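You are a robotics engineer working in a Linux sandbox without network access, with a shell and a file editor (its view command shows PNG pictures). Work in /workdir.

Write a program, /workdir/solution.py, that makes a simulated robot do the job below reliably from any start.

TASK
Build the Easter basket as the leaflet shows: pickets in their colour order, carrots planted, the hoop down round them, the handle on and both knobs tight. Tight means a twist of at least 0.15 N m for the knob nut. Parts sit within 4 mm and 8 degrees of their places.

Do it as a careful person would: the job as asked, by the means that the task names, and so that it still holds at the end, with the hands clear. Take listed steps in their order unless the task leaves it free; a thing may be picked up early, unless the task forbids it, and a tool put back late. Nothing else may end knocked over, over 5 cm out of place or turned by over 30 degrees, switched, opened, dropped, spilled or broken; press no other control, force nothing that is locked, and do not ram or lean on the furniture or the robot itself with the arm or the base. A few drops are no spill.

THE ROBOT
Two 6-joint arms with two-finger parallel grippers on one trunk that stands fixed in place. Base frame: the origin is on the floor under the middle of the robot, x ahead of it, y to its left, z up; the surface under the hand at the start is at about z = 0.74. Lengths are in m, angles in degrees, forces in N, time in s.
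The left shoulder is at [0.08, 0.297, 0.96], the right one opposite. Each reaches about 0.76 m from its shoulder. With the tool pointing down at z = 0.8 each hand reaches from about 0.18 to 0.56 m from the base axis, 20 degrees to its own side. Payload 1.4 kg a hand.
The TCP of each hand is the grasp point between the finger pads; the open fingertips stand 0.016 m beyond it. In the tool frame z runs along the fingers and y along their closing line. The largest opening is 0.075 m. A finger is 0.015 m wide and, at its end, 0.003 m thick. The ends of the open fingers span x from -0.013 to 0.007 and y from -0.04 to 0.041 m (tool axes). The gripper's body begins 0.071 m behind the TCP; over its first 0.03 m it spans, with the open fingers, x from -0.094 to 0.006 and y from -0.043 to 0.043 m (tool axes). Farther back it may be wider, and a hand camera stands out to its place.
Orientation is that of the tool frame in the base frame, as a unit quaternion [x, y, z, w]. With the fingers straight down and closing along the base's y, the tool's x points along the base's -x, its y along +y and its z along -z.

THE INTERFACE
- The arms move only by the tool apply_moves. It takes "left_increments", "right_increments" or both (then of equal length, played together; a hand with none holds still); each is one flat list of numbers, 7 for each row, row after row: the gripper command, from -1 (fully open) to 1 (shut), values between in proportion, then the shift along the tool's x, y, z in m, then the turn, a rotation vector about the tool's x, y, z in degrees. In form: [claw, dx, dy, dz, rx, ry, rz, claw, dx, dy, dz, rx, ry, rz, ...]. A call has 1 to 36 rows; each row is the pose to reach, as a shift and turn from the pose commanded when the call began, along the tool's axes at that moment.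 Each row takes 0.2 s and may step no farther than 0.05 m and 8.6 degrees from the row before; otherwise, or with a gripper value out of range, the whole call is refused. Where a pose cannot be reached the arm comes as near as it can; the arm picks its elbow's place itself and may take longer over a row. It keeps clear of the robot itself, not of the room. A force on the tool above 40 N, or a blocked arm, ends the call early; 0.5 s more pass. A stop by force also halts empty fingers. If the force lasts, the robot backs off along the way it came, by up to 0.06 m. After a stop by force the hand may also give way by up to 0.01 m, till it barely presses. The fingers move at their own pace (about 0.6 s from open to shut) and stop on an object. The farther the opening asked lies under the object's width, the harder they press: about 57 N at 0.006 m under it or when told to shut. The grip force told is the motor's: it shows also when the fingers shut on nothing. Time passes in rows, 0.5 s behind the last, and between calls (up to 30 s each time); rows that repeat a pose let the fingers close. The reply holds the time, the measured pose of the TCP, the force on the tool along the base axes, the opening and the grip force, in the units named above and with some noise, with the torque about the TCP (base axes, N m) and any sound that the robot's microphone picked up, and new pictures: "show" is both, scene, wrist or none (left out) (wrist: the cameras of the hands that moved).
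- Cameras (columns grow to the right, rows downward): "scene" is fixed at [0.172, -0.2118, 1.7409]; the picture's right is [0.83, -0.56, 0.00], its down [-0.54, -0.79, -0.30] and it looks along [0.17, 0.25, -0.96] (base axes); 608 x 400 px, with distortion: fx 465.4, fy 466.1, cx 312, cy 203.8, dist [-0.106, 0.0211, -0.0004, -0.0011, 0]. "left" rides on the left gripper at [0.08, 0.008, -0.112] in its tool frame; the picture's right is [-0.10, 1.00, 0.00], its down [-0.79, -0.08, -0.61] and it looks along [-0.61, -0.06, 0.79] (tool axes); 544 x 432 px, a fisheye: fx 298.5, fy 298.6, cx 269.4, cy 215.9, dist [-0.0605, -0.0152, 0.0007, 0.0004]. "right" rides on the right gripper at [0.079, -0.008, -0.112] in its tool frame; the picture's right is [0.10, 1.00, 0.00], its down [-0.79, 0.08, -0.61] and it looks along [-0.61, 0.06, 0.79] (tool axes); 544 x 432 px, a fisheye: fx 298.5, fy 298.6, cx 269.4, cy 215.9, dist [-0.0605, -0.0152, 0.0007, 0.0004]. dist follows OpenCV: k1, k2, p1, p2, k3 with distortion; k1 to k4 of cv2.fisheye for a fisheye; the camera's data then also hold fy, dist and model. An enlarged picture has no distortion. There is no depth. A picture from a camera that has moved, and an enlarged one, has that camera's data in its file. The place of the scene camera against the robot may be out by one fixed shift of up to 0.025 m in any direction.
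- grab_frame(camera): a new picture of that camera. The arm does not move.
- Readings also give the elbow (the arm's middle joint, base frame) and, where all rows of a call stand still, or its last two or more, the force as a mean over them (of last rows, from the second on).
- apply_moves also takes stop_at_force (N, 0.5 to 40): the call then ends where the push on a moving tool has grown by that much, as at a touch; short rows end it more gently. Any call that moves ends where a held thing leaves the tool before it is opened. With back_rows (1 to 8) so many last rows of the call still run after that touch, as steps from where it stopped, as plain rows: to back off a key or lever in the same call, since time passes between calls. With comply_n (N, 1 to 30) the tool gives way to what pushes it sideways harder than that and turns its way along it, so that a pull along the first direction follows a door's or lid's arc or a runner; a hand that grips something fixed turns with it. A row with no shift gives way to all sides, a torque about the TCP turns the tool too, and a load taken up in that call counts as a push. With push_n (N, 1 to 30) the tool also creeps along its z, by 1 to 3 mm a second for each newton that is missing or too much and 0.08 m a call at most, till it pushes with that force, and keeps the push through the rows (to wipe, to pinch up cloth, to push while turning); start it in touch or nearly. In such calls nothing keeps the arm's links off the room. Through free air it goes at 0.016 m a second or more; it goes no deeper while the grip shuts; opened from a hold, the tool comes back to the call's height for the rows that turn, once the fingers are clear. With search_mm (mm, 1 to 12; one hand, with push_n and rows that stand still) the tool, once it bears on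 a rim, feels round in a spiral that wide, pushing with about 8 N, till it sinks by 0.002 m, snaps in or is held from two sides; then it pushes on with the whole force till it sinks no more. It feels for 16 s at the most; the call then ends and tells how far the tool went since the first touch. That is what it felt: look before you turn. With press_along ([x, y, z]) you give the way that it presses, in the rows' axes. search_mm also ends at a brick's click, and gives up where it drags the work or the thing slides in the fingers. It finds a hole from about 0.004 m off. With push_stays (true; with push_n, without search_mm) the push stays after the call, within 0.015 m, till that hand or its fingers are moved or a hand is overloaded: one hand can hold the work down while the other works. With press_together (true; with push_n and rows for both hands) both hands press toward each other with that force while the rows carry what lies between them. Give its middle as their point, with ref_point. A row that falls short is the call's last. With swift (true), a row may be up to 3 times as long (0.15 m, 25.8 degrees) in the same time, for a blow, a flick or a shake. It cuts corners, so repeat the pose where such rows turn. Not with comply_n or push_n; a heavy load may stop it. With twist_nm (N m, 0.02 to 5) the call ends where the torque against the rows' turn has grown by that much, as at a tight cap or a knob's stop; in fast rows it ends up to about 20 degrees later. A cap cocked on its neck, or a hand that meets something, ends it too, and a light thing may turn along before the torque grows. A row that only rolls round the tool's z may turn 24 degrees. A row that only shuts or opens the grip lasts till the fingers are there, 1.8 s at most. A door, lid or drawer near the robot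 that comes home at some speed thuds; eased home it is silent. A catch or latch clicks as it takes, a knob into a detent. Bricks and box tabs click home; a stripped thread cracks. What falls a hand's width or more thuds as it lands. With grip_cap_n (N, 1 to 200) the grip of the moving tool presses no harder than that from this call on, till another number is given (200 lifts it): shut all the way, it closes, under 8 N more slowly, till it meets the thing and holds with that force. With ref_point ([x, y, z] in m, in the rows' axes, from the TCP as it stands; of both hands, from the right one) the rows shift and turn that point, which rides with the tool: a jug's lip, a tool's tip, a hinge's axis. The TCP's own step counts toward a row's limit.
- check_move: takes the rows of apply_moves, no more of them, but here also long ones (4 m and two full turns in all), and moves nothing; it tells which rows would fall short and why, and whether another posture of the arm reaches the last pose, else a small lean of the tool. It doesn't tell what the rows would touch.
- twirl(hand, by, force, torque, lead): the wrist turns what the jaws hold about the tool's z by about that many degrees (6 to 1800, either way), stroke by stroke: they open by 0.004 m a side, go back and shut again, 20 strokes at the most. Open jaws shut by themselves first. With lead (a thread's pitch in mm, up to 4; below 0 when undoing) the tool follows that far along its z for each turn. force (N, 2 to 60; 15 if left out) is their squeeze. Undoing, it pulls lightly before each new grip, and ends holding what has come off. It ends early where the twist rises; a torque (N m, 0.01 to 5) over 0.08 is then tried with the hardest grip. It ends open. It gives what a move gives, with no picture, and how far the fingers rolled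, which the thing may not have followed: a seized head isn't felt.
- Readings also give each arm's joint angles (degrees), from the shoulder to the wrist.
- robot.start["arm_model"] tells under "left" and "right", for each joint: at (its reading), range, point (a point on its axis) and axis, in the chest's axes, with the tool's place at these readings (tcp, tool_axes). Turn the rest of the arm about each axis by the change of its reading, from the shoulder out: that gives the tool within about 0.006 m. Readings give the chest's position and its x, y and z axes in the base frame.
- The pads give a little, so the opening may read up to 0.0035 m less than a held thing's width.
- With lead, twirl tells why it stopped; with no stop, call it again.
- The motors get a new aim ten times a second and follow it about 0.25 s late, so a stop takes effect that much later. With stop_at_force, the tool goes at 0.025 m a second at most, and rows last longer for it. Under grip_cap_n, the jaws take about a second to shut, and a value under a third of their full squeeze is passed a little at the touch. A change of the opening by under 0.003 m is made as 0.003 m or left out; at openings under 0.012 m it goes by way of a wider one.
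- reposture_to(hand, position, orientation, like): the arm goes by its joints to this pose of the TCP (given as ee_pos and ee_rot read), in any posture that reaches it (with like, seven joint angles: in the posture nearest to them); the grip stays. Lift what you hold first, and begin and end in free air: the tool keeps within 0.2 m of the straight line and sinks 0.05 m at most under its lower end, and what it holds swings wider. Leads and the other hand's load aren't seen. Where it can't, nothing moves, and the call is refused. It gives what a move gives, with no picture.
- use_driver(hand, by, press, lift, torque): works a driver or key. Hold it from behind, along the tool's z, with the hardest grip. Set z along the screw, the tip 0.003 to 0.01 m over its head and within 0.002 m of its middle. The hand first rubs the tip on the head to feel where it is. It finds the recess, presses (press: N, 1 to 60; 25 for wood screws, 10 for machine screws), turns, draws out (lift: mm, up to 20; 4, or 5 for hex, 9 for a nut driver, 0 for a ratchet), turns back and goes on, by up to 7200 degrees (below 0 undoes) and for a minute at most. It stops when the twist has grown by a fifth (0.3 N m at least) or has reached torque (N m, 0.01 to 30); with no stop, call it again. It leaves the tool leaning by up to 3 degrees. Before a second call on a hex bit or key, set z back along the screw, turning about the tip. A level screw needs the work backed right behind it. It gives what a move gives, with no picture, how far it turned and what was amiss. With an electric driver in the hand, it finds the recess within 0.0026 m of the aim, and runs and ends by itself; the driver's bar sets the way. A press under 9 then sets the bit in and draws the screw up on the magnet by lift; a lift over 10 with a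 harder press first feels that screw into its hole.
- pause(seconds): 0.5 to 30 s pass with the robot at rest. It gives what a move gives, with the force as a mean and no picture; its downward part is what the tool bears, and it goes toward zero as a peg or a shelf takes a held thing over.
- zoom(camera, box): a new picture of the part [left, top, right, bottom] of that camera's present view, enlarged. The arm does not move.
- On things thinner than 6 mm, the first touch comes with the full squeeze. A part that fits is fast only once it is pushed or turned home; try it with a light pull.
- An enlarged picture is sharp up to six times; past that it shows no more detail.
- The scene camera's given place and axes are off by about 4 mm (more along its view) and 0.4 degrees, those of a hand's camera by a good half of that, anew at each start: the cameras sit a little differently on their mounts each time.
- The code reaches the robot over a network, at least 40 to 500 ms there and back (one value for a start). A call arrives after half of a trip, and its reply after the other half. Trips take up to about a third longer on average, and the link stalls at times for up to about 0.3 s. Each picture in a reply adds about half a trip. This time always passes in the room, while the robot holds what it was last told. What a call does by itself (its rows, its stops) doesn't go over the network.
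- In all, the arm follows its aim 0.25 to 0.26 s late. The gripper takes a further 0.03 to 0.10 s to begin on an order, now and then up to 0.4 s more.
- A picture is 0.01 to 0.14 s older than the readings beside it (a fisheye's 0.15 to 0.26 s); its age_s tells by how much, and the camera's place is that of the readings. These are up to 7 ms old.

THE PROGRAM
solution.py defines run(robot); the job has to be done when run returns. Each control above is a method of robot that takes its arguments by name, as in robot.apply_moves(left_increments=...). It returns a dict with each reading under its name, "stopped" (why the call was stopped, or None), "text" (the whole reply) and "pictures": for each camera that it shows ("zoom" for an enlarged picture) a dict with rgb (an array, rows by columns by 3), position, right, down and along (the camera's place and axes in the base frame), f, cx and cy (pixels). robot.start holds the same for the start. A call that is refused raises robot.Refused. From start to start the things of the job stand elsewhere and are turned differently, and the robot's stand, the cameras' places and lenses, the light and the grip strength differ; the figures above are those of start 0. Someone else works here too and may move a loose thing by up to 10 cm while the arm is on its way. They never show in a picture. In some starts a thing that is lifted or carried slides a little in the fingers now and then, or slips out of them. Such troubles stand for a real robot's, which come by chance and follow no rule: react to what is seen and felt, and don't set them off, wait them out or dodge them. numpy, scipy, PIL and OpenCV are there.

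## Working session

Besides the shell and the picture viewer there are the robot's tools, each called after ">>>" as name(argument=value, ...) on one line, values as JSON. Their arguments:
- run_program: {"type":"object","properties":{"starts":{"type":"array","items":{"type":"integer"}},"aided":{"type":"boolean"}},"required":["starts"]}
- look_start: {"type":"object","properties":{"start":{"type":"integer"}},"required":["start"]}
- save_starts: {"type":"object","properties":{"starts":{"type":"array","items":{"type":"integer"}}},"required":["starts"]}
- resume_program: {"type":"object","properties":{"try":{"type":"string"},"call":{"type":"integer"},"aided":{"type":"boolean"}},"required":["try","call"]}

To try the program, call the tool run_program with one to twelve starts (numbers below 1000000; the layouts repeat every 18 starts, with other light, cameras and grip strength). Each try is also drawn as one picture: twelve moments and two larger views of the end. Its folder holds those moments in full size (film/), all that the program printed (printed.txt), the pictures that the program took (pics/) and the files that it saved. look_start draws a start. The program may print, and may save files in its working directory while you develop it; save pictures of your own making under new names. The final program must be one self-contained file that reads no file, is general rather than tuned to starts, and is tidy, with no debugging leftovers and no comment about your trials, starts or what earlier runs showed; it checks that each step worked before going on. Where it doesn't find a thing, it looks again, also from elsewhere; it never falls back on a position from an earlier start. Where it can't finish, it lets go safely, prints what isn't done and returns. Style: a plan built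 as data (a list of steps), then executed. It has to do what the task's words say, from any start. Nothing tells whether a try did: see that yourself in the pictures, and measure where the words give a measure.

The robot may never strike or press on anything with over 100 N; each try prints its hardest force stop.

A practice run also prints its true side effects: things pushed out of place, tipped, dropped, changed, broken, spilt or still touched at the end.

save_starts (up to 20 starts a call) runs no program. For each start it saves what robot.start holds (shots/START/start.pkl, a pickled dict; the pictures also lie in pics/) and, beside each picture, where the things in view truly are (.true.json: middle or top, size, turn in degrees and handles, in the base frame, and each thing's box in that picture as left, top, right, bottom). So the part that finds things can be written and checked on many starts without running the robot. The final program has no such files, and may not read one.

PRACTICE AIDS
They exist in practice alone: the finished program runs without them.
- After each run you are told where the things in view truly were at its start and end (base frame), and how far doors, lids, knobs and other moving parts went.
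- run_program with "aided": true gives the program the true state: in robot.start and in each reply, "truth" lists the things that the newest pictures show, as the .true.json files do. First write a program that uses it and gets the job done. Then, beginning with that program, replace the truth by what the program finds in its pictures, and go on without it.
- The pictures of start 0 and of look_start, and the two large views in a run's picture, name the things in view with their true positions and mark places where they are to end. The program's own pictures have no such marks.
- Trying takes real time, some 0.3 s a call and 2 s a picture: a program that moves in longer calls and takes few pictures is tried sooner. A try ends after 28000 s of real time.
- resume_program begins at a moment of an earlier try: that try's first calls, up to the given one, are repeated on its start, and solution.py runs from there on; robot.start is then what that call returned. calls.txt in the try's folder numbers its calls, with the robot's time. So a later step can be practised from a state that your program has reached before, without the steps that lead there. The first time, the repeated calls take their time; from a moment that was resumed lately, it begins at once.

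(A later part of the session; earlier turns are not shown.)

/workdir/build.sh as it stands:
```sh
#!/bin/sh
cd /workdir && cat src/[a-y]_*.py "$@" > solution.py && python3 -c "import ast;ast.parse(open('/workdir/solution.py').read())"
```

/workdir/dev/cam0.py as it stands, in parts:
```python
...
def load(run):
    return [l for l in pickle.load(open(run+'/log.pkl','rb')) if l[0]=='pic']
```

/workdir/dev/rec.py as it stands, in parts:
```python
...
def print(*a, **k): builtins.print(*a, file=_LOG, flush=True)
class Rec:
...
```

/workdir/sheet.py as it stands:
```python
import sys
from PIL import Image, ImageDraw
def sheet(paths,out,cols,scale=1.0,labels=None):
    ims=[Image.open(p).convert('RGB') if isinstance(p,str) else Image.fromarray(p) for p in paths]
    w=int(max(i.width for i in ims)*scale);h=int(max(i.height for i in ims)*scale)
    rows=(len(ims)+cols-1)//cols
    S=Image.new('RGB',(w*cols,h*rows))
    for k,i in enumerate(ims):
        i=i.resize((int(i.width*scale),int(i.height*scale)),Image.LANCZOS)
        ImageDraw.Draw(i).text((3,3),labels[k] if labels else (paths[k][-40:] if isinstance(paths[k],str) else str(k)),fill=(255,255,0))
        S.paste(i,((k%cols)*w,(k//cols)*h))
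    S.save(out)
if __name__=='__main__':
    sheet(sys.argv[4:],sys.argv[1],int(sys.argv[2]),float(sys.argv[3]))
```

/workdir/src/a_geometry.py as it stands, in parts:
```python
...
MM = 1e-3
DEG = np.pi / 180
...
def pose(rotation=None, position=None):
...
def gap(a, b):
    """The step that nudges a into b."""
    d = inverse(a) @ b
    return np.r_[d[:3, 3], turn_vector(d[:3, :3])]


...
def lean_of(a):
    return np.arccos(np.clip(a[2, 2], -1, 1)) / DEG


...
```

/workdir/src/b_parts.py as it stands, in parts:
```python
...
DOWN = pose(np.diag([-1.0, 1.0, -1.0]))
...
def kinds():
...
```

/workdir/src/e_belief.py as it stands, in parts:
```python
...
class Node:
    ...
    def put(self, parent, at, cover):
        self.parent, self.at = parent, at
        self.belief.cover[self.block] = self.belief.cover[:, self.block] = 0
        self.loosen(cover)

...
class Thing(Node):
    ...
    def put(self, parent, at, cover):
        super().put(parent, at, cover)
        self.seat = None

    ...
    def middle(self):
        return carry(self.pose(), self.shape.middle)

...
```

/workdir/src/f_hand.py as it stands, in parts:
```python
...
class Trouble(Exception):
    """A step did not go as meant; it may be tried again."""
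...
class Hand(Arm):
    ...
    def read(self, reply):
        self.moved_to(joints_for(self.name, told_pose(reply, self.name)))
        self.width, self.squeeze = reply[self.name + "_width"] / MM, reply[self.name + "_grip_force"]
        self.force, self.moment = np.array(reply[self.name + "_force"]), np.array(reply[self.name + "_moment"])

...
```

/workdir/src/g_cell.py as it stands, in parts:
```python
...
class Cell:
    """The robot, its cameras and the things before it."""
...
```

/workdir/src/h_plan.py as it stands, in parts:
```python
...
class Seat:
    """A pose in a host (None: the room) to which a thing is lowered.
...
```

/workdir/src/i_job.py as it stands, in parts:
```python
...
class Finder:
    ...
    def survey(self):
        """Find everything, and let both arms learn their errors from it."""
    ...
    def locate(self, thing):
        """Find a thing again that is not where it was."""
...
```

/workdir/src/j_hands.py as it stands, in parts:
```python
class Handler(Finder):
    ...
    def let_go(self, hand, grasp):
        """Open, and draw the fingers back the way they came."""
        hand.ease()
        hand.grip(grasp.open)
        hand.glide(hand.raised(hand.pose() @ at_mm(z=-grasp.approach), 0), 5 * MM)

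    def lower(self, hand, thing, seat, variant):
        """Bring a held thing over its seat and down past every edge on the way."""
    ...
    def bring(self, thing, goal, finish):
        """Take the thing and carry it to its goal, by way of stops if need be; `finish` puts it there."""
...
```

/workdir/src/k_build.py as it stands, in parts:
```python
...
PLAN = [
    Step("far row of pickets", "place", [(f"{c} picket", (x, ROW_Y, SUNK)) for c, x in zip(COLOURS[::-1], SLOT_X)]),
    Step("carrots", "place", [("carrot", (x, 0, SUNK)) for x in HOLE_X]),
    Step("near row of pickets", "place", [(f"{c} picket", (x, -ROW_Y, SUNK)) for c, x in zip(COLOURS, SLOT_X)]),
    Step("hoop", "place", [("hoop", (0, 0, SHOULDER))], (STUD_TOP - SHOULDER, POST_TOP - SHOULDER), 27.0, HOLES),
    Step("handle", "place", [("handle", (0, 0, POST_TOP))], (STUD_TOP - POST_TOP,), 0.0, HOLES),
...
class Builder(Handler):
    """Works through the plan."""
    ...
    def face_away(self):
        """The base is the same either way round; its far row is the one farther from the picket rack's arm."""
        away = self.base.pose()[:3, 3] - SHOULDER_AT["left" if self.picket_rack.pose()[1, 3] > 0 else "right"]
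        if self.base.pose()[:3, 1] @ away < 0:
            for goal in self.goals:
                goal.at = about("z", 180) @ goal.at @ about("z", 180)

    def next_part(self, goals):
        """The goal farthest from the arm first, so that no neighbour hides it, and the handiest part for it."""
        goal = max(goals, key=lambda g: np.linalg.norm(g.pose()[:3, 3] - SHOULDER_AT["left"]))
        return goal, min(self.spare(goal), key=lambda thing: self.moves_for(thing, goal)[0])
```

```bash
cd /workdir && cat src/h_plan.py src/i_job.py
```

```text
# ---------------------------------------------------------------- choosing hands, grasps and stops on the way

class Seat:
    """A pose in a host (None: the room) to which a thing is lowered.

    `levels` are the heights above it (mm) at which the thing passes an edge, `release` the one at which it is let go,
    `marks` the points of the thing to watch meanwhile.
    """

    def __init__(self, host, at, levels=(), release=0.0, marks=((0, 0, 10),), kind=None):
        self.host, self.at, self.levels, self.release, self.marks, self.kind = host, at, levels, release, marks, kind
        self.hover = max(levels, default=0) + 16

    def pose(self):
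        return self.host.pose() @ self.at if self.host else self.at

    def miss(self, thing):
        """How far the thing is off: sideways and upward in mm, and its lean and turn in degrees."""
        off = inverse(self.pose()) @ thing.pose()
        turned = wrapped(yaw_of(off), 360 / len(thing.kind.variants)) * (not thing.kind.round)
        return np.array([np.linalg.norm(off[:2, 3]) / MM, off[2, 3] / MM, lean_of(off), turned])


HAND_CORNERS = np.array([(x, y * s, z, 1000) for s in (-1, 1) for x, y, z in (
    (6, 16, 16), (-3, 16, 16), (-21, 18, -4), (-96, 43, -47), (6, 43, -60), (104, 24, -114), (-82, 27, -205))]).T * MM


def reach_costs(hand, seats, grasps, variants, margin=2.5):
    """How ill each grasp suits the arm at each seat, in each of the thing's equal turns; infinite if not at all."""
    poses = np.array([at_mm(z=seat.release) @ seat.pose() for seat in seats])
    tools = poses[:, None, None] @ (variants @ np.array([g.at for g in grasps])[:, None])
    above = np.array([at_mm(z=seat.hover - seat.release) for seat in seats])[:, None, None] @ tools
    behind = tools @ np.array([at_mm(z=-g.approach) for g in grasps])[:, None]
    slack = np.min([hand.slack(t) for t in (tools, above, behind)], 0)
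    cost = np.array([g.cost for g in grasps])[:, None] + 2.5 * np.exp(-np.maximum(slack, 0) / 6)
    return np.where((slack > margin) & ((tools[..., 2, :] @ HAND_CORNERS).min(-1) > TABLE - 0.5 * MM), cost, np.inf)


def crowding(cell, hand, thing, seat, grasp, variant, cloud):
    """How ill a grasp suits the surroundings of a seat: how near it comes to them, and how much they hide."""
    place = at_mm(z=seat.release) @ seat.pose()
    riders = [carry(place @ inverse(thing.pose()) @ t.pose(), t.shape.skin) for t in cell.things if t.rides_on(thing)]
    cloud, body, tool = np.vstack([cloud, *riders]), open_hand(round(grasp.open)), place @ variant @ grasp.at
    room = hand.room(open_hand(round(grasp.width)), tool, cloud, 10 * MM, floor=0)
    for near in (tool, tool @ at_mm(z=-grasp.approach / 2), tool @ at_mm(z=-grasp.approach),
                 *(at_mm(z=h) @ tool for h in np.arange(seat.hover - seat.release, 0, -20))):
        room = min(room, hand.room(body, near, cloud, 10 * MM, floor=0))
        if room < 1.5 * MM:
            return np.inf
    camera = at_mm(z=8) @ tool @ cell.mounts[hand.name]
    screens = [screen for screen in cell.screens(camera, thing) if not screen[2]]
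    outline = Outline(cell.lenses[hand.name], thing.shape, inverse(camera) @ at_mm(z=8) @ place, screens, 1)
    return 4 * (1 - room / (10 * MM)) ** 2 + 6 * max(0.85 - outline.count / max(outline.whole, 1), 0)


@functools.lru_cache(maxsize=None)
def open_hand(opening):
    return Body([(hand_shape(opening), np.eye(4))])


def plan_moves(cell, thing, goal, stops):
    """The cheapest way to get a thing to its goal: its cost, and (seat, hand, grasp, variant) for each take and put."""
    hands, grasps, variants = list(cell.hands.values()), list(thing.kind.grasps), thing.kind.variants
    seats = [Seat(None, thing.pose(), [thing.depth()]), goal, *stops]
    costs = np.stack([reach_costs(hand, seats, grasps, variants) for hand in hands], 1)
    if thing.parent in hands:
        grasps.append(copy.copy(thing.parent.grasp))
        grasps[-1].at, grasps[-1].cost = inverse(thing.at), 0.0
        held = [reach_costs(hand, seats, grasps[-1:], variants, 0 if hand is thing.parent else np.inf) for hand in hands]
        costs = np.concatenate([costs, np.stack(held, 1)], 2)
        costs[0] = np.inf
        costs[0, hands.index(thing.parent), -1, 0] = 0
    costs[1] += np.array([3.0 * g.rough for g in grasps])[:, None]
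    checked, clouds = costs == 0, [cell.cloud(hand, thing) for hand in hands]
    for _ in range(600):
        best = costs.min(-1).reshape(len(seats), -1)
        to_go = np.where(np.arange(len(seats)) == 1, 0, np.inf)
        for _ in range(4):
            holding = (best + to_go[:, None]).min(0)
            to_go[2:] = (best[2:] + holding).min(1) + 7
        total, here, moves = (best[0] + holding).min(), 0, []
        if not np.isfinite(total):
            break
        while here != 1 and len(moves) < 10:
            way = (best[here] + holding).argmin()
            there = (best[:, way] + to_go).argmin()
            moves += [(s, *divmod(way, len(grasps))) for s in (here, there)]
            here = there
        moves = [(*move, costs[move].argmin()) for move in moves]
        if all(checked[move] for move in moves):
            return total, [(seats[s], hands[h], grasps[g], variants[v]) for s, h, g, v in moves]
        for s, h, g, v in {move for move in moves if not checked[move]}:
            costs[s, h, g, v] += crowding(cell, hands[h], thing, seats[s], grasps[g], variants[v], clouds[h]) - 0.2
            checked[s, h, g, v] = True
    return np.inf, []


def table_room(cell, without=(), taken=()):
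    """For each cell of AREA, how far it is from the things, from outlines that are taken, and from unknown table."""
    def filled(points):
        image = np.zeros(AREA.shape[:2], np.uint8)
        return cv2.fillConvexPoly(image, cv2.convexHull(np.stack(cell_of(points)[::-1], -1).astype(np.int32)), 1)

    free = cv2.dilate(filled(cell.ground), np.ones((9, 9), np.uint8))
    standing = [t for t in cell.things if t.found and t.kind.paint not in ("trunk", "leaflet") and t.parent is None]
    for points in [t.corners() for t in standing if t not in without] + list(taken):
        free[filled(points) > 0] = 0
    return cv2.distanceTransform(free, cv2.DIST_L2, 5) * GRID


def resting_places(room, kind, rest, stride, turns):
    """Poses all over the table in which a thing could rest, and the room that each leaves round it."""
    footprint = np.unique(np.rint(carry(rest, kind.shape.skin)[:, :2] / (2 * GRID)), axis=0) * 2 * GRID
    spots = AREA[::stride, ::stride][room[::stride, ::stride] > 0]
    poses = [lying(x, y, yaw) @ rest for yaw in turns for x, y in spots]
    left = [room[cell_of(spots[:, None] + footprint @ about("z", yaw)[:2, :2].T)].min(1) for yaw in turns]
    return np.array(poses), np.concatenate(left)


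# ---------------------------------------------------------------- the work

class Lost(Trouble):
    """A thing is not where it was believed to be."""

    def __init__(self, thing):
        super().__init__(f"the {thing.name} is not where it was")
        thing.found = False


SEATED = doubt((0.4, 0.4, 0.4), (1.5, 1.5, 1.0))
LOOKOUTS = ((0.30, 0.23, 0, -5), (0.30, 0.04, -15, -5), (0.42, 0.12, -10, 12))
SPARE_LOOKOUTS = ((0.36, 0.30, -60, 10), (0.34, -0.02, 30, 10), (0.45, 0.2, -90, 20), (0.27, 0.12, -70, 0))
KIT_AREA = (abs(AREA - (0.42, -0.04)) < (0.29, 0.42)).all(-1)


class Finder:
    """Finds the things of the kit, at first and whenever one has got away."""

    def __init__(self, robot):
        self.cell = cell = Cell(robot)
        self.hands = list(cell.hands.values())
        self.loose = [cell.add(kind) for kind in ("base", "picket rack", "carrot rack", "hoop", "handle", "knob nut", "knob nut")]
        self.base, self.picket_rack, self.carrot_rack = self.loose[:3]
        self.pickets = [cell.add(colour + " picket") for colour in COLOURS * 2]
        self.carrots = [cell.add("carrot") for _ in RACK_HOLES]
        self.rack_slots = [Seat(self.picket_rack, at, [12.7]) for at in RACK_SLOTS]
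        self.rack_holes = [Seat(self.carrot_rack, at, [12.7]) for at in RACK_HOLES]
        self.goals = []
        for thing, seat in zip(self.pickets + self.carrots, self.rack_slots + self.rack_holes):
            self.settle(thing, seat)

    @staticmethod
    def settle(thing, seat, variant=np.eye(4)):
        thing.put(seat.host, seat.at @ variant, SEATED)
        thing.seat = seat

    def rise(self, hand):
        """Straight up, till the hand and what it holds are above the whole kit."""
        low = carry(hand.pose(), hand.body().corners)[:, 2].min()
        for height in np.diff(np.linspace(0, max(TABLE + 0.2 - low, 0), 3)):
            if height > 5 * MM:
                hand.glide(hand.raised(hand.pose(), height), 12 * MM)

    def scene_views(self, middles, size):
        for hand in self.hands:
            self.rise(hand)
            hand.park()
        for middle in middles:
            yield self.cell.view("scene", np.r_[middle[:2], TABLE] + ring(size / 2, 0))

    def lookout_views(self, lookouts, hands):
        for hand in hands:
            for x, y, yaw, tilt in lookouts:
                tool = shift(x, y * hand.side, 0.97) @ grasp_frame(yaw * hand.side, tilt)
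                try:
                    hand.travel(hand.raised(tool, 0.07 * bool(hand.held())), None if hand.held() else 75)
                except Trouble:
                    continue
                yield self.wide_view(hand)
            hand.park()

    def wide_view(self, hand):
        view = self.cell.view(hand.name)
        if not hand.held():
            self.cell.measure_fingers(view)
        return view

    def colours_in(self, view):
        """How much of each colour a view shows at the top of each picket in the rack."""
        back = inverse(self.cell.cameras[view.camera].pose())
        tops = np.array([carry(back @ seat.pose(), block((-6, 0, 6), (0,), (68, 74, 80)) * MM) for seat in self.rack_slots])
        return np.array([(sampled(view.painted(c), view.project(tops)) * view.shows(tops)).mean(1) for c in COLOURS * 2])

    def survey(self):
        """Find everything, and let both arms learn their errors from it."""
        cell, colours = self.cell, np.zeros((8, 8))
        views = itertools.chain(self.scene_views([(0.42, y) for y in (0.15, -0.03, -0.21)], 0.5),
                                self.lookout_views(LOOKOUTS, self.hands[::-1]), [None],
                                self.lookout_views(SPARE_LOOKOUTS, self.hands))
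        for view in views:
            order = linear_sum_assignment(-colours)[1]
            if view is None and all(t.found for t in self.loose) and colours[range(8), order].min() > 0.7:
                break
            for thing in sorted(self.loose, key=lambda t: not t.found) if view else ():
                if thing.found:
                    cell.measure(view, thing)
                elif cell.spot(view, thing, KIT_AREA, thing.kind.rests[:1]):
                    for rider in cell.things:
                        rider.found |= rider.rides_on(thing)
            if view and self.picket_rack.found:
                colours += self.colours_in(view)
        for hand in self.hands:
            hand.park()
        missing = [t.name for t in self.loose if not t.found]
        if missing:
            raise Trouble("not found: " + ", ".join(missing))
        for picket, slot in zip(self.pickets, order):
            self.settle(picket, self.rack_slots[slot])
        cell.note_ground(*self.loose)

    def free_seats(self, thing):
        """The empty slots or holes that the thing would go into."""
        family = next((group for group in (self.pickets, self.carrots) if thing in group), [thing])
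        seats = self.rack_slots if thing in self.pickets else self.rack_holes if thing in self.carrots else []
        seats = seats + [goal for goal in self.goals if goal.kind in [t.kind for t in family]]
        return [seat for seat in seats if not any(t.seat is seat for t in self.cell.things if t is not thing)]

    def near_views(self, point):
        for hand in self.hands:
            if np.linalg.norm((hand.pose()[:3, 3] - point)[:2]) < 0.25:
                self.rise(hand)
                yield self.wide_view(hand)

    def in_a_seat(self, view, thing):
        before = thing.pose()
        for seat in self.free_seats(thing):
            self.settle(thing, seat)
            if seat.host.found and self.cell.measure(view, thing):
                thing.found = True
                return True
        thing.put(None, before, np.zeros((6, 6)))
        return False

    def locate(self, thing):
        """Find a thing again that is not where it was."""
        cell, last = self.cell, thing.middle()
        thing.put(None, thing.pose(), np.zeros((6, 6)))
        allowed = np.linalg.norm(AREA - last[:2], axis=-1) < 0.3
        hands = sorted(self.hands, key=lambda hand: -hand.side * last[1])
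        for view in itertools.chain(self.near_views(last), self.scene_views([last], 0.36),
                                    self.lookout_views(LOOKOUTS + SPARE_LOOKOUTS, hands)):
            self.measure_all(view)
            if cell.spot(view, thing, allowed, thing.kind.rests) or self.in_a_seat(view, thing):
                if thing in self.loose:
                    cell.note_ground(thing)
                return
        raise Trouble(f"the {thing.name} is nowhere to be seen")

    def measure_all(self, view, first=()):
        """Measure these things and then all that stand on the table; returns what came of the first."""
        seen = [self.cell.measure(view, thing) for thing in first]
        for thing in self.loose:
            if thing.found and thing.parent is None and thing not in first:
                self.cell.measure(view, thing)
        return seen

    def look(self, hand, *things, marks=None):
        """Measure things with a hand's camera, enlarged on the marks if there are any. Raises if one is gone."""
        things, seen = [thing for thing in things if thing], [None]
        if marks is not None:
            view = self.cell.view(hand.name, marks)
            seen = [self.cell.measure(view, thing) for thing in things]
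        if marks is None or False in seen:
            seen = self.measure_all(self.wide_view(hand), things)
        if False in seen:
            raise Lost(things[seen.index(False)])
        return all(seen)
```

```bash
cd /workdir && cat src/j_hands.py src/k_build.py; for f in rec setup y1 y2 t6 dv; do echo "#### $f"; cat dev/$f.py; done
```

```text
class Handler(Finder):
    """Takes things and puts them into their seats."""

    TRIES = ((0, 0), (0, 0), (0.7, 0), (-0.7, 0), (0, 0.7), (0, -0.7), (1, 1), (-1, -1), (1, -1), (-1, 1))

    def take(self, hand, thing, grasp, variant):
        def tool(back):
            return thing.pose() @ variant @ grasp.at @ at_mm(z=-back)

        def aside():
            return np.linalg.norm(gap(tool(0), hand.pose())[:2])

        host, small = thing.parent, thing.shape.size < 0.12
        hand.travel(tool(grasp.approach), grasp.open)
        self.look(hand, host, thing)
        if aside() > 3 * MM:
            hand.glide(tool(grasp.approach), free=True)
            self.look(hand, host, thing)
        try:
            for back in (18, 0):
                hand.glide(tool(back), 4 * MM, free=back > 0)
                self.look(hand, host, thing, marks=thing.corners() if small else None)
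            if aside() > 1.2 * MM:
                hand.glide(tool(0), 2 * MM)
            hand.grip(grasp.shut)
            if not -4.5 < hand.width - grasp.width < 3 + 4 * grasp.rough or hand.squeeze < 2:
                raise Trouble(f"the fingers missed the {thing.name}")
        except Trouble:
            self.let_go(hand, grasp)
            raise
        self.hold(hand, thing, grasp, variant)

    def hold(self, hand, thing, grasp, variant):
        """The fingers have closed and centred the thing between them; lift it clear."""
        depth, host, nominal = thing.depth(), thing.parent, inverse(variant @ grasp.at)
        x, _, z, _, swung, _ = gap(variant @ grasp.at, inverse(thing.pose()) @ hand.pose())
        at = inverse(nudged(variant @ grasp.at, np.array([x, 0, z, 0, swung, 0]))) if not grasp.rough else nominal
        thing.put(hand, at, doubt_at(at, (1, 0.2, 1), (4, 3, 2) if grasp.rough else (0.3, 1.5, 0.4)))
        hand.grasp = grasp
        if host:
            self.jostle(host)
        hand.glide(at_mm(z=depth + 14) @ hand.pose(), 3 * MM)
        self.look(hand, host, thing, marks=thing.corners() if thing.shape.size < 0.12 else None)

    @staticmethod
    def jostle(thing):
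        """A touch may have shifted what the thing stands on."""
        while thing.parent:
            thing = thing.parent
        thing.loosen(doubt_at(pose(thing.at[:3, :3]), (0.7, 0.7, 0), (0, 0, 0.4)))

    def let_go(self, hand, grasp):
        """Open, and draw the fingers back the way they came."""
        hand.ease()
        hand.grip(grasp.open)
        hand.glide(hand.raised(hand.pose() @ at_mm(z=-grasp.approach), 0), 5 * MM)

    def lower(self, hand, thing, seat, variant):
        """Bring a held thing over its seat and down past every edge on the way."""
        def tool(height, aside=(0, 0)):
            return at_mm(*aside, height) @ seat.pose() @ variant @ inverse(thing.at)

        hand.travel(tool(seat.hover))
        self.look(hand, seat.host, thing)
        for level in seat.levels:
            for aside in self.TRIES:
                hand.glide(tool(level + 7), 3 * MM, free=level == seat.levels[0] and seat.miss(thing)[1] > level + 7)
                for mark in seat.marks:
                    around = carry(at_mm(z=level) @ seat.pose(), np.array(mark) * MM) + block((-25, 25), (-25, 25), (-12, 25)) * MM
                    self.look(hand, seat.host, thing, marks=around)
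                hand.glide(tool(level + 3.5, aside), 1.5 * MM)
                hand.glide(tool(level - 8, aside), 1.5 * MM)
                self.jostle(seat.host)
                if seat.miss(thing)[1] < level - 3.5:
                    break
                thing.loosen(thing.unrest() / 25)
            else:
                hand.glide(tool(seat.hover), 3 * MM)
                raise Trouble(f"the {thing.name} does not go down")
        hand.glide(tool(seat.release - 3 * (seat.release == 0)), 2 * MM)

    def place(self, hand, thing, seat, variant):
        self.lower(hand, thing, seat, variant)
        if seat.host:
            self.settle(thing, seat, variant)
        else:
            thing.put(None, seat.at @ variant, doubt_at(pose((seat.at @ variant)[:3, :3]), (3, 3, 0.2), (0.05, 0.05, 2)))
        self.let_go(hand, hand.grasp)
        self.look(hand, seat.host, thing)

    def stops(self, thing, goal):
        """Where the thing might be put down on its way, to be taken anew."""
        seats = [seat for seat in self.free_seats(thing) if seat is not goal and seat is not thing.seat]
        if thing is self.base:
            return []
        room, rng = table_room(self.cell, [thing]), np.random.default_rng(0)
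        for rest in thing.kind.rests[thing in self.pickets + self.carrots:]:
            poses, left = resting_places(room, thing.kind, rest, 5, range(0, 360, 30))
            seats += [Seat(None, at) for at in rng.permutation(poses[left > 18 * MM])[:60]]
        return seats

    def moves_for(self, thing, goal):
        cost, moves = plan_moves(self.cell, thing, goal, [])
        return (cost, moves) if cost < 10 + 6 * bool(thing.parent in self.hands) else plan_moves(self.cell, thing, goal, self.stops(thing, goal))

    def bring(self, thing, goal, finish):
        """Take the thing and carry it to its goal, by way of stops if need be; `finish` puts it there."""
        for _ in range(8):
            moves = self.moves_for(thing, goal)[1]
            if not moves:
                raise Trouble(f"no way to bring the {thing.name}")
            seat, hand, grasp, variant = moves[thing.parent in self.hands]
            for other in self.hands:
                if other is not hand:
                    other.park()
            if thing.parent is not hand:
                self.take(hand, thing, grasp, variant)
            elif seat is goal:
                return finish(hand, thing, seat, variant)
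            else:
                self.place(hand, thing, seat, variant)
        raise Trouble(f"the {thing.name} does not get to its place")


# ---------------------------------------------------------------- the plan

Step = collections.namedtuple("Step", "title action parts levels release marks", defaults=((HOLE_DEPTH,), 0.0, ((0, 0, 0),)))
SUNK = PLATE - HOLE_DEPTH
HOLES = ((-POST_X, 0, 0), (POST_X, 0, 0))

PLAN = [
    Step("far row of pickets", "place", [(f"{c} picket", (x, ROW_Y, SUNK)) for c, x in zip(COLOURS[::-1], SLOT_X)]),
    Step("carrots", "place", [("carrot", (x, 0, SUNK)) for x in HOLE_X]),
    Step("near row of pickets", "place", [(f"{c} picket", (x, -ROW_Y, SUNK)) for c, x in zip(COLOURS, SLOT_X)]),
    Step("hoop", "place", [("hoop", (0, 0, SHOULDER))], (STUD_TOP - SHOULDER, POST_TOP - SHOULDER), 27.0, HOLES),
    Step("handle", "place", [("handle", (0, 0, POST_TOP))], (STUD_TOP - POST_TOP,), 0.0, HOLES),
    Step("knobs", "screw_on", [("knob nut", (x, 0, POST_TOP + HANDLE_FOOT)) for x in (-POST_X, POST_X)], (13.5,), 10.0),
]


class Builder(Handler):
    """Works through the plan."""

    def __init__(self, robot, plan):
        super().__init__(robot)
        self.plan, self.fitted = plan, {}
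        self.seats = [[Seat(self.base, at_mm(*at), step.levels, step.release, step.marks, self.cell.kinds[kind])
                       for kind, at in step.parts] for step in plan]
        self.goals = sum(self.seats, [])

    def spare(self, goal):
        return [t for t in self.cell.things if t.kind is goal.kind and t not in self.fitted.values()]

    def awkwardness(self, poses, goals):
        """How ill the base at each of these poses would suit the worst of these goals."""
        worst = np.zeros(len(poses))
        for goal in goals:
            if goal not in self.fitted:
                grasps = [g for g in goal.kind.grasps if g.cost < 1.3 and not g.rough][::1 + goal.kind.round]
                variants = goal.kind.variants[::1 + 3 * goal.kind.round]
                now = [Seat(None, t.pose()) for t in self.spare(goal)]
                then = [Seat(None, at @ goal.at, goal.levels, goal.release) for at in poses]
                costs = []
                for hand in self.hands:
                    taking = reach_costs(hand, now, grasps, variants).min((0, 2))
                    taking = np.minimum(taking, 5 if self.spare(goal)[0] in self.loose else np.inf) - [g.cost for g in grasps]
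                    costs.append((taking + reach_costs(hand, then, grasps, variants).min(2)).min(1))
                worst = np.maximum(worst, np.min(costs, 0))
        return worst

    def station(self, needed, later):
        """A better place for the base, if the arms would ill reach the needed goals where it stands."""
        now = self.awkwardness([self.base.pose()], needed)[0]
        if now < 2.2:
            return None
        poses, room = resting_places(table_room(self.cell, [self.base]), self.base.kind, np.eye(4), 3, range(0, 180, 15))
        poses, room = poses[room > 8 * MM], room[room > 8 * MM]
        cost = self.awkwardness(poses, needed)
        poses, room, cost = (a[cost < min(now - 0.8, 9)] for a in (poses, room, cost))
        if len(poses):
            cost += 4 * np.exp(-room / (12 * MM)) + sum(0.7 * np.minimum(self.awkwardness(poses, goals), 5) for goals in later)
        options = [(extra + plan_moves(self.cell, self.base, Seat(None, at), [])[0] / 2, k, at)
                   for k, (extra, at) in enumerate(sorted(zip(cost, poses), key=lambda pair: pair[0])[:25])]
        return Seat(None, min(options)[2]) if options and np.isfinite(min(options)[0]) else None

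    def face_away(self):
        """The base is the same either way round; its far row is the one farther from the picket rack's arm."""
        away = self.base.pose()[:3, 3] - SHOULDER_AT["left" if self.picket_rack.pose()[1, 3] > 0 else "right"]
        if self.base.pose()[:3, 1] @ away < 0:
            for goal in self.goals:
                goal.at = about("z", 180) @ goal.at @ about("z", 180)

    def next_part(self, goals):
        """The goal farthest from the arm first, so that no neighbour hides it, and the handiest part for it."""
        goal = max(goals, key=lambda g: np.linalg.norm(g.pose()[:3, 3] - SHOULDER_AT["left"]))
        return goal, min(self.spare(goal), key=lambda thing: self.moves_for(thing, goal)[0])
#### rec


# ---- dev harness
import pickle, time, traceback, os, json, glob
np.set_printoptions(precision=3, suppress=True, linewidth=170)
U6 = np.r_[[MM] * 3, [DEG] * 3]
import builtins
_LOG = open('log.txt', 'w')
def print(*a, **k): builtins.print(*a, file=_LOG, flush=True)
class Rec:
    def __init__(s, robot):
        s.r, s.start, s.Refused, s.n, s.t0, s.busy = robot, robot.start, robot.Refused, 0, time.time(), 0
        s.f = open('rec.pkl', 'wb'); pickle.dump(('start', {}, robot.start), s.f); s.truth = robot.start.get('truth'); s.last = robot.start
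    def __getattr__(s, m):
        if m.startswith('__'): raise AttributeError(m)
        def call(**kw):
            t = time.time(); s.n += 1
            r = getattr(s.r, m)(**kw); s.busy += time.time() - t
            pickle.dump((m, kw, r), s.f); s.f.flush()
            if r.get('truth'): s.truth = r['truth']
            if 'clock' in r and 'left_ee_pos' in r: s.last = r
            odd = [l for l in r['text'].split('\n') if l and not l.startswith(('clock', 'left', 'right', 'chest', 'every row'))]
            if r.get('stopped') or (odd and m not in ('zoom', 'grab_frame')): print('   [%d] %s' % (s.n, m), r.get('stopped'), ' | '.join(odd)[:400])
            return r
        return call
    def __reduce__(s): return (int, (0,))
def dump_fit(cell, view, node, shape, fit, before):
    name = getattr(node, 'name', '?')
    g = gap(before, fit.place) / U6
    print('   [%d] see %s %s share %.2f n %d moved %s' % (cell.robot.n, view.camera[0], name, fit.share, fit.count, g.round(1)))
    if hasattr(fit, 'outline'):
        if not hasattr(view, 'im'): view.im = cv2.resize(np.clip(view.rgb * 1.25, 0, 255).astype(np.uint8), None, fx=1.5, fy=1.5, interpolation=cv2.INTER_CUBIC)
        for p, l in zip(fit.outline.pixel, fit.like.max(1)):
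            cv2.circle(view.im, tuple((((p + .5) * 1.5 - .5) * 16).round().astype(int).tolist()), 12, (0, 255, 0) if l > .4 else (255, 0, 0), -1, cv2.LINE_AA, 4)
        os.makedirs('ov', exist_ok=True); cv2.imwrite('ov/%03d.jpg' % cell.robot.n, view.im[..., ::-1])
_fit = Cell.fit
def _logged_fit(self, view, node, shape, *a, **k):
    before = self.belief.expect(self.cameras[view.camera], node)[0]
    fit = _fit(self, view, node, shape, *a, **k)
    if fit.count >= 15 and (node not in self.hands.values() or fit.share < .7): dump_fit(self, view, node, shape, fit, before)
    return fit
Cell.fit = _logged_fit
def true_things(s):
    T = {}
    for f in glob.glob(f'/workdir/shots/{s % 18}/pics/*.true.json'):
        for t in json.load(open(f))['things']: T[t['name'], tuple(t['centre'])] = t
    return list(T.values())
def start_no(): return int(os.getcwd().split('start')[-1])
def compare(cell, s):
    T = true_things(s); out = []
    for t in cell.things:
        c = [np.array(u['centre']) for u in T if u['name'].endswith(t.name)]
        if c: out.append((t.name, round(min(np.linalg.norm(t.middle() - u) for u in c) / MM, 1) if t.found else None))
    return out
#### setup

RACK = list(zip([(x, y) for x in (-66, -22, 22, 66) for y in (-26, 26)], ("yellow", "blue", "yellow", "blue", "lilac", "pink", "pink", "lilac")))
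def setup(robot, s):
    robot = Rec(robot); cell = Cell(robot)
    T = {}
    for f in glob.glob(f'/workdir/shots/{s}/pics/*.true.json'):
        for t in json.load(open(f))['things']: T[t['name'], tuple(t['centre'])] = t
    g = lambda n: [t for k, t in T.items() if k[0].endswith(n)]
    D = doubt((6, 6, .2), (.05, .05, 2)); th = {}
    def put(name, kind, shape, parent, at, d=D):
        t = th[name] = cell.add(name, kind, shape); t.put(parent, at, d); t.found = True; return t
    for n, mk in (('base', base_shape), ('hoop', hoop_shape), ('handle', handle_shape)):
        t = g(n)[0]; put(n, n, mk(), None, lying(*t['centre'][:2], wrapped(t['yaw'], 180)))
    for i, t in enumerate(g('nut')): put('nut%d' % i, 'nut', nut_shape(), None, lying(*t['centre'][:2], 0))
    P = g('picket'); r = put('rack', 'rack', rack_shape(170, 100), None, lying(*np.mean([t['centre'][:2] for t in P], 0), P[0]['yaw'] + 90))
    for i, ((x, y), c) in enumerate(RACK): put('%s%d' % (c, i), 'picket', picket_shape(c), r, shift(x * MM, y * MM, 6 * MM) @ about('z', 90), doubt((.3, .3, .2), (1.5, 1, 1)))
    P = g('carrot'); r = put('crack', 'rack', rack_shape(160, 48, 18), None, lying(*np.mean([t['centre'][:2] for t in P], 0), P[0]['yaw']))
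    for i, x in enumerate((-56, 0, 56)): put('carrot%d' % i, 'carrot', carrot_shape(), r, shift(x * MM, 0, 6 * MM), doubt((.5, .5, .2), (1.5, 1.5, .01)))
    return cell, th
PARK = {'left': shift(.25, .45, 1.0) @ grasp_frame(30), 'right': shift(.25, -.45, 1.0) @ grasp_frame(-30)}
def box_of(*things): return np.vstack([carry(t.pose(), t.shape.corners) for t in things])
def status(hand, tag, target=None):
    r = hand.cell.robot.last
    e = '' if target is None else 'err %s' % np.r_[(hand.pose()[:3, 3] - target[:3, 3]) / MM, gap(target, hand.pose())[3:] / DEG].round(2)
    print('[%d] t%.0f' % (hand.cell.robot.n, r['clock']), tag, e, 'F', r[hand.name + '_force'], 'M', r[hand.name + '_moment'], 'w', r[hand.name + '_width'], r[hand.name + '_grip_force'])
class _P(pickle.Pickler):
    def persistent_id(s, o):
        if isinstance(o, Rec): return 'Rec!'
        if isinstance(o, type) and globals().get(o.__name__) is o and o.__module__ == Cell.__module__: return o.__name__
class _U(pickle.Unpickler):
    def persistent_load(s, n): return None if n == 'Rec!' else globals()[n]
def checkpoint(cell, th, name):
    with open('cp_%s.pkl' % name, 'wb') as f: _P(f).dump((cell, th, cell.robot.n))
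    print('CHECKPOINT', name, cell.robot.n)
def restore(robot, path):
    cell, th, n = _U(open(path, 'rb')).load(); cell.robot = Rec(robot); cell.robot.n = n; return cell, th
def start_no(): return int(os.getcwd().split('start')[-1])
#### y1
def run(robot):
    f = Finder(Rec(robot)); t = time.time()
    try: f.survey()
    except Trouble as e: builtins.print(e)
    c = compare(f.cell, start_no()); print(c)
    builtins.print('calls', f.cell.robot.n, 'real %.0f busy %.0f' % (time.time() - t, f.cell.robot.busy), 'worst', sorted(c, key=lambda x: -(x[1] or 999))[:3])
#### y2
import types
def fake(s):
    """a Handler on a start's readings, with things at their true places"""
    r = types.SimpleNamespace(start=pickle.load(open(f'/workdir/shots/{s}/start.pkl', 'rb')))
    from ts import truth
    f = JOB(r); T = truth(s)
    for t, n in zip(f.loose, ('base', 'rack', 'crack', 'hoop', 'handle', 'nut0', 'nut1')): t.put(None, T[n], doubt(1, 1))
    for t in f.cell.things[2:]: t.found = True
    todo = list(f.pickets)
    for seat, c in zip(f.rack_slots, ("yellow", "blue", "yellow", "blue", "lilac", "pink", "pink", "lilac")):
        p = next(p for p in todo if p.name.startswith(c)); todo.remove(p); f.settle(p, seat)
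    f.cell.note_ground(*f.loose)
    for h in f.hands: h.moved_to(joints_for(h.name, shift(0.25, 0.45 * h.side, 1.0) @ grasp_frame(30 * h.side)))
    return f
#### t6
from dv import *
exec(open('dev/y2.py').read()); JOB=lambda r:Builder(r,PLAN)
for s in map(int,sys.argv[1:]):
    f=fake(s); t=time.time(); out=[]
    for k,(step,goals) in enumerate(zip(PLAN,f.seats)):
        need=goals+(f.seats[5] if k==4 else [])
        st=f.station(need,f.seats[k+1+(k==4):])
        if st:
            c,m=f.moves_for(f.base,st); out.append('[B %s%.1f %.2f %.2f %.0f]'%(m[0][1].name[0],c,*st.at[:2,3],yaw_of(st.at))); f.base.at=st.at@m[1][3]@inverse(m[0][3])
        if k==0: f.face_away()
        while todo:=[g for g in goals if g not in f.fitted]:
            g,th=f.next_part(todo); c,m=f.moves_for(th,g)
            out.append(''.join(x[1].name[0].upper() if x[2].rough else x[1].name[0] for x in m[::2])+'%.0f'%c); f.settle(th,g); f.fitted[g]=th
        out.append('|')
    print(s,' '.join(out),'%.0fs'%(time.time()-t),flush=True)
#### dv
import glob,pickle,json,sys,time
for f in sorted(glob.glob('/workdir/src/[a-y]_*.py')): exec(compile(open(f).read(),f,'exec'),globals())
from PIL import Image
sys.path.insert(0,"/workdir"); from sheet import sheet
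np.set_printoptions(precision=4,suppress=True,linewidth=170)
def xload(run): return [l for l in pickle.load(open(run+'/log.pkl','rb')) if l[0]=='pic']
def rd(r,h): return pose(Rotation.from_quat(r[h+'_ee_rot']).as_matrix(),r[h+'_ee_pos'])
def cam_spread(place,dp,da):
    """covariance of object nudges from a camera error dp (m), da (deg) about a point 0.13 ahead"""
    J=np.array([gap(place,shift(0,0,.13)@nudged(np.eye(4),e*1e-5)@shift(0,0,-.13)@place)/1e-5 for e in np.eye(6)]).T
    return J@np.diag([dp]*3+[da*DEG]*3)**2@J.T
def draw(view,items,k=2,gain=1.25):
    im=cv2.resize(np.clip(view.rgb*gain,0,255).astype(np.uint8),None,fx=k,fy=k,interpolation=cv2.INTER_CUBIC)
    for sh,place,oth,col in items:
        o=Outline(view,sh,place,oth,5000)
        for p in o.pixel: cv2.circle(im,tuple((((p+.5)*k-.5)*16).round().astype(int).tolist()),10,col,-1,cv2.LINE_AA,4)
    return im
def recs(run):
    out=[];f=open(f'/workdir/runs/{run}/rec.pkl','rb')
    while True:
        try: out.append(pickle.load(f))
        except EOFError: return out
def jac(h,q):
    L=links(h,q);ax=[2,1,1,1,0,2];p=L[-1][:3,3]
    return np.array([np.r_[np.cross(L[j][:3,ax[j]],p-L[j][:3,3]),L[j][:3,ax[j]]] for j in range(6)]).T
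def history(run,h):
    R=recs(run);aim=told_pose(R[0][2],h);out=[]
    for n,(m,kw,r) in enumerate(R):
        path=[]
        if m=='apply_moves' and h+'_increments' in kw:
            rows=np.array(kw[h+'_increments']).reshape(-1,7)
            path=[joints_for(h,nudged(aim,np.r_[w[1:4],w[4:]*DEG])) for w in rows]
            aim=nudged(aim,np.r_[rows[-1,1:4],rows[-1,4:]*DEG])
        if h+'_ee_pos' in r and h+'_force' in r:
            q=joints_for(h,told_pose(r,h));tau=jac(h,q).T@np.r_[r[h+'_force'],r[h+'_moment']]
            out.append(dict(n=n,q=q,c=joints_for(h,aim),tau=tau,path=path,t=r['clock'],r=r,m=m,kw=kw))
    return out
import resource; resource.setrlimit(resource.RLIMIT_AS,(3<<30,3<<30))
```

```bash
cd /workdir && git add -A src dev build.sh sheet.py >/dev/null 2>&1; git commit -qm "survey, planner" ; python3 - <<'E'
import re
p='src/k_build.py'; s=open(p).read()
s+='''
    def screw_on(self, hand, nut, seat, variant):
        self.lower(hand, nut, seat, variant)
        raise Trouble("not yet")

    def take_stock(self):
        """After trouble: notice what has left the fingers, and find whatever has got away."""
        for hand in self.hands:
            thing = hand.held()
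            if thing and (hand.width < hand.grasp.width - 4 or hand.squeeze < 2):
                thing.found = False
            if thing and not thing.found:
                thing.put(None, thing.pose(), np.zeros((6, 6)))
                self.let_go(hand, hand.grasp)
        for thing in self.loose + self.pickets + self.carrots:
            if not thing.found:
                self.locate(thing)
        self.fitted = {goal: thing for goal, thing in self.fitted.items() if thing.seat is goal}

    def advance(self, k):
        """Fit one more part of step k."""
        step, todo = self.plan[k], [goal for goal in self.seats[k] if goal not in self.fitted]
        held = next(filter(None, (hand.held() for hand in self.hands)), None)
        if held is None or held is self.base:
            last = k == len(self.plan) - 2
            station = self.station(todo + self.seats[k + 1] * last, self.seats[k + 1 + last:])
            if station or held:
                self.bring(self.base, station or Seat(None, self.base.pose()), self.place)
            if not self.fitted:
                self.face_away()
        goal, thing = self.next_part(todo)
        thing = held if held and held.kind is goal.kind else thing
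        self.bring(thing, goal, getattr(self, step.action))
        miss = goal.miss(thing)
        print("fitted", thing.name, miss)
        self.fitted[goal] = thing

    def work(self):
        self.survey()
        troubles = 0
        while troubles < 12:
            try:
                self.take_stock()
                k = next((k for k, goals in enumerate(self.seats) if any(goal not in self.fitted for goal in goals)), None)
                if k is None:
                    return
                self.advance(k)
            except Trouble as trouble:
                troubles += 1
                print(trouble)
'''
open(p,'w').write(s)
E
cat > dev/log.py <<'E'

def status(hand, tag, target=None):
    r = hand.cell.robot.last
    e = '' if target is None else 'err %s' % np.r_[(hand.pose()[:3, 3] - target[:3, 3]) / MM, gap(target, hand.pose())[3:] / DEG].round(1)
    print('[%d] t%.0f' % (hand.cell.robot.n, r['clock']), hand.name[0], tag, e, 'F', hand.force, 'M', hand.moment, 'w %.1f' % hand.width, hand.squeeze)
def _wrap(cls, name, before=None, after=None):
    old = getattr(cls, name)
    def new(self, *a, **k):
        if before: before(self, *a, **k)
        out = old(self, *a, **k)
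        if after: after(self, *a, **k)
        return out
    setattr(cls, name, new)
def _gd(g):
    R = g.at[:3, :3] @ DOWN[:3, :3].T
    return 'tilt %.0f%s' % (lean_of(R), ' rough' * g.rough)
_wrap(Hand, 'glide', after=lambda h, t, *a, **k: status(h, 'glide z%.1f' % (t[2, 3] / MM - 740), t))
_wrap(Hand, 'travel', after=lambda h, t, *a, **k: status(h, 'travel %s' % t[:3, 3].round(3), t))
_wrap(Hand, 'grip', after=lambda h, o, **k: status(h, 'grip %.0f' % o))
_wrap(Handler, 'take', before=lambda s, h, t, g, v: print('== TAKE', h.name, t.name, _gd(g), t.pose()[:3, 3].round(3)))
_wrap(Handler, 'lower', before=lambda s, h, t, seat, v: print('== LOWER', h.name, t.name, seat.host and seat.host.name, seat.pose()[:3, 3].round(3)),
      after=lambda s, h, t, seat, v: print('   miss', seat.miss(t).round(1)))
_wrap(Finder, 'locate', before=lambda s, t: print('== LOCATE', t.name, t.middle().round(3)), after=lambda s, t: print('   found at', t.middle().round(3), 'lean %.0f' % lean_of(t.pose())))
class _P(pickle.Pickler):
    def persistent_id(s, o):
        if isinstance(o, Rec): return 'Rec!'
        if isinstance(o, type) and globals().get(o.__name__) is o and o.__module__ == Cell.__module__: return o.__name__
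class _U(pickle.Unpickler):
    def persistent_load(s, n): return None if n == 'Rec!' else globals()[n]
def checkpoint(job):
    os.makedirs('cp', exist_ok=True)
    with open('cp/%d.pkl' % job.cell.robot.n, 'wb') as f: _P(f).dump((job, job.cell.robot.n))
    print('CHECKPOINT', job.cell.robot.n, 'fitted', len(job.fitted), 'real %.0f' % (time.time() - job.cell.robot.t0))
def restore(robot, path):
    job, n = _U(open(path, 'rb')).load(); job.cell.robot = Rec(robot); job.cell.robot.n = n
    fresh = kinds()
    for name, kind in job.cell.kinds.items(): kind.__dict__.update(fresh[name].__dict__)
    for t in job.cell.things: t.shape = t.kind.shape
    return job
class Enough(Exception): pass
LIMIT = 99
def _adv(job, k):
    checkpoint(job)
    if len(job.fitted) >= LIMIT: raise Enough
_wrap(Builder, 'advance', before=_adv)
def drive(job, go):
    try: go()
    except Enough: pass
    except Exception: builtins.print(traceback.format_exc()[-700:])
    r = job.cell.robot
    builtins.print('fitted', len(job.fitted), 'calls', r.n, 'real %.0f busy %.0f' % (time.time() - r.t0, r.busy))
E
cat > dev/y3.py <<'E'
LIMIT = 13
def run(robot):
    job = Builder(Rec(robot), PLAN)
    drive(job, job.work)
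E
./build.sh dev/rec.py dev/log.py dev/y3.py
```

```text
bash: git: command not found
```

>>> run_program(starts=[5])

```text
start 5: the program ran to its end; ended at 33 s after 19 calls; force stops 0; side effects: none; picture: runs/015_start5/film.png
truly, at the start (base frame, m): basket base middle [0.408, 0.045, 0.816], turned 169.0 degrees; pink picket middle [0.416, 0.228, 0.791], turned -91.0 degrees; yellow picket middle [0.371, 0.177, 0.791], turned -91.0 degrees; blue picket middle [0.328, 0.23, 0.791], turned -91.0 degrees; lilac picket middle [0.46, 0.228, 0.791], turned -91.0 degrees; lilac picket middle [0.415, 0.176, 0.791], turned -91.0 degrees; blue picket middle [0.372, 0.229, 0.791], turned -91.0 degrees; yellow picket middle [0.327, 0.178, 0.791], turned -91.0 degrees; pink picket middle [0.459, 0.176, 0.791], turned -91.0 degrees; felt carrot middle [0.256, 0.259, 0.798], turned -92.0 degrees; felt carrot middle [0.254, 0.203, 0.798], turned -92.0 degrees; felt carrot middle [0.253, 0.147, 0.798], turned -92.0 degrees; basket hoop middle [0.458, -0.19, 0.747], turned 99.0 degrees; basket handle middle [0.216, -0.117, 0.757], turned 104.0 degrees; knob nut middle [0.272, 0.023, 0.752], turned -2.0 degrees; knob nut middle [0.349, -0.157, 0.752], turned -155.0 degrees
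truly, at the end (base frame, m): basket base middle [0.408, 0.045, 0.816], turned 169.0 degrees; pink picket middle [0.416, 0.228, 0.791], turned -91.0 degrees; yellow picket middle [0.371, 0.177, 0.791], turned -91.0 degrees; blue picket middle [0.328, 0.23, 0.791], turned -91.0 degrees; lilac picket middle [0.46, 0.228, 0.791], turned -91.0 degrees; lilac picket middle [0.415, 0.176, 0.791], turned -91.0 degrees; blue picket middle [0.372, 0.229, 0.791], turned -91.0 degrees; yellow picket middle [0.327, 0.178, 0.791], turned -91.0 degrees; pink picket middle [0.459, 0.176, 0.791], turned -91.0 degrees; felt carrot middle [0.256, 0.259, 0.798], turned -92.0 degrees; felt carrot middle [0.254, 0.203, 0.798], turned -92.0 degrees; felt carrot middle [0.253, 0.147, 0.798], turned -92.0 degrees; basket hoop middle [0.458, -0.19, 0.747], turned 99.0 degrees; basket handle middle [0.216, -0.117, 0.757], turned 104.0 degrees; knob nut middle [0.272, 0.023, 0.752], turned -2.0 degrees; knob nut middle [0.349, -0.157, 0.752], turned -155.0 degrees
828, in new
    out = old(self, *a, **k)
  File "solution.py", line 1532, in take
    hand.travel(tool(grasp.approach), grasp.open)
    ~~~~~~~~~~~^^^^^^^^^^^^^^^^^^^^^^^^^^^^^^^^^^
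  File "solution.py", line 1828, in new
    out = old(self, *a, **k)
  File "solution.py", line 1109, in travel
    self.follow(path + path[-1:], opening, free=True)
    ~~~~~~~~~~~^^^^^^^^^^^^^^^^^^^^^^^^^^^^^^^^^^^^^^
  File "solution.py", line 1035, in follow
    self.send(aims, opening, **options)
    ~~~~~~~~~^^^^^^^^^^^^^^^^^^^^^^^^^^
  File "solution.py", line 1012, in send
    todo = todo[size == 1:]
           ~~~~^^^^^^^^^^^^
TypeError: slice indices must be integers or None or have an __index__ method

fitted 0 calls 19 real 41 busy 34
```

```bash
cd /workdir && mkdir -p bak && cp -r src bak/src_1520 && sed -i 's/todo = todo\[size == 1:\]/todo = todo if size > 1 else todo[1:]/' src/f_hand.py && ./build.sh dev/rec.py dev/log.py dev/y3.py
```

```text
(no output)
```

>>> run_program(starts=[5])

```text
start 5: the program ran to its end; ended at 470 s after 273 calls; force stops 0; side effects: none; picture: runs/016_start5/film.png
truly, at the start (base frame, m): basket base middle [0.408, 0.045, 0.816], turned 169.0 degrees; pink picket middle [0.416, 0.228, 0.791], turned -91.0 degrees; yellow picket middle [0.371, 0.177, 0.791], turned -91.0 degrees; blue picket middle [0.328, 0.23, 0.791], turned -91.0 degrees; lilac picket middle [0.46, 0.228, 0.791], turned -91.0 degrees; lilac picket middle [0.415, 0.176, 0.791], turned -91.0 degrees; blue picket middle [0.372, 0.229, 0.791], turned -91.0 degrees; yellow picket middle [0.327, 0.178, 0.791], turned -91.0 degrees; pink picket middle [0.459, 0.176, 0.791], turned -91.0 degrees; felt carrot middle [0.256, 0.259, 0.798], turned -92.0 degrees; felt carrot middle [0.254, 0.203, 0.798], turned -92.0 degrees; felt carrot middle [0.253, 0.147, 0.798], turned -92.0 degrees; basket hoop middle [0.458, -0.19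, 0.747], turned 99.0 degrees; basket handle middle [0.216, -0.117, 0.757], turned 104.0 degrees; knob nut middle [0.272, 0.023, 0.752], turned -2.0 degrees; knob nut middle [0.349, -0.157, 0.752], turned -155.0 degrees
truly, at the end (base frame, m): basket base middle [0.408, 0.045, 0.816], turned 169.0 degrees; pink picket middle [0.355, 0.014, 0.791], turned -11.0 degrees; yellow picket middle [0.371, 0.177, 0.791], turned -91.0 degrees; blue picket middle [0.415, -0.001, 0.791], turned -11.0 degrees; lilac picket middle [0.445, -0.007, 0.791], turned -11.0 degrees; lilac picket middle [0.414, 0.176, 0.792], turned -91.0 degrees; blue picket middle [0.372, 0.229, 0.791], turned -91.0 degrees; yellow picket middle [0.385, 0.007, 0.792], turned -11.0 degrees; pink picket middle [0.459, 0.176, 0.791], turned -91.0 degrees; felt carrot middle [0.256, 0.259, 0.798], turned -92.0 degrees; felt carrot middle [0.255, 0.202, 0.798], turned -91.0 degrees; felt carrot middle [0.416, 0.113, 0.768], turned -9.0 degrees; basket hoop middle [0.458, -0.19, 0.747], turned 99.0 degrees; basket handle middle [0.216, -0.117, 0.757], turned 104.0 degrees; knob nut middle [0.272, 0.023, 0.752], turned -2.0 degrees; knob nut middle [0.349, -0.157, 0.752], turned -155.0 degrees
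fitted 4 calls 273 real 451 busy 381
```

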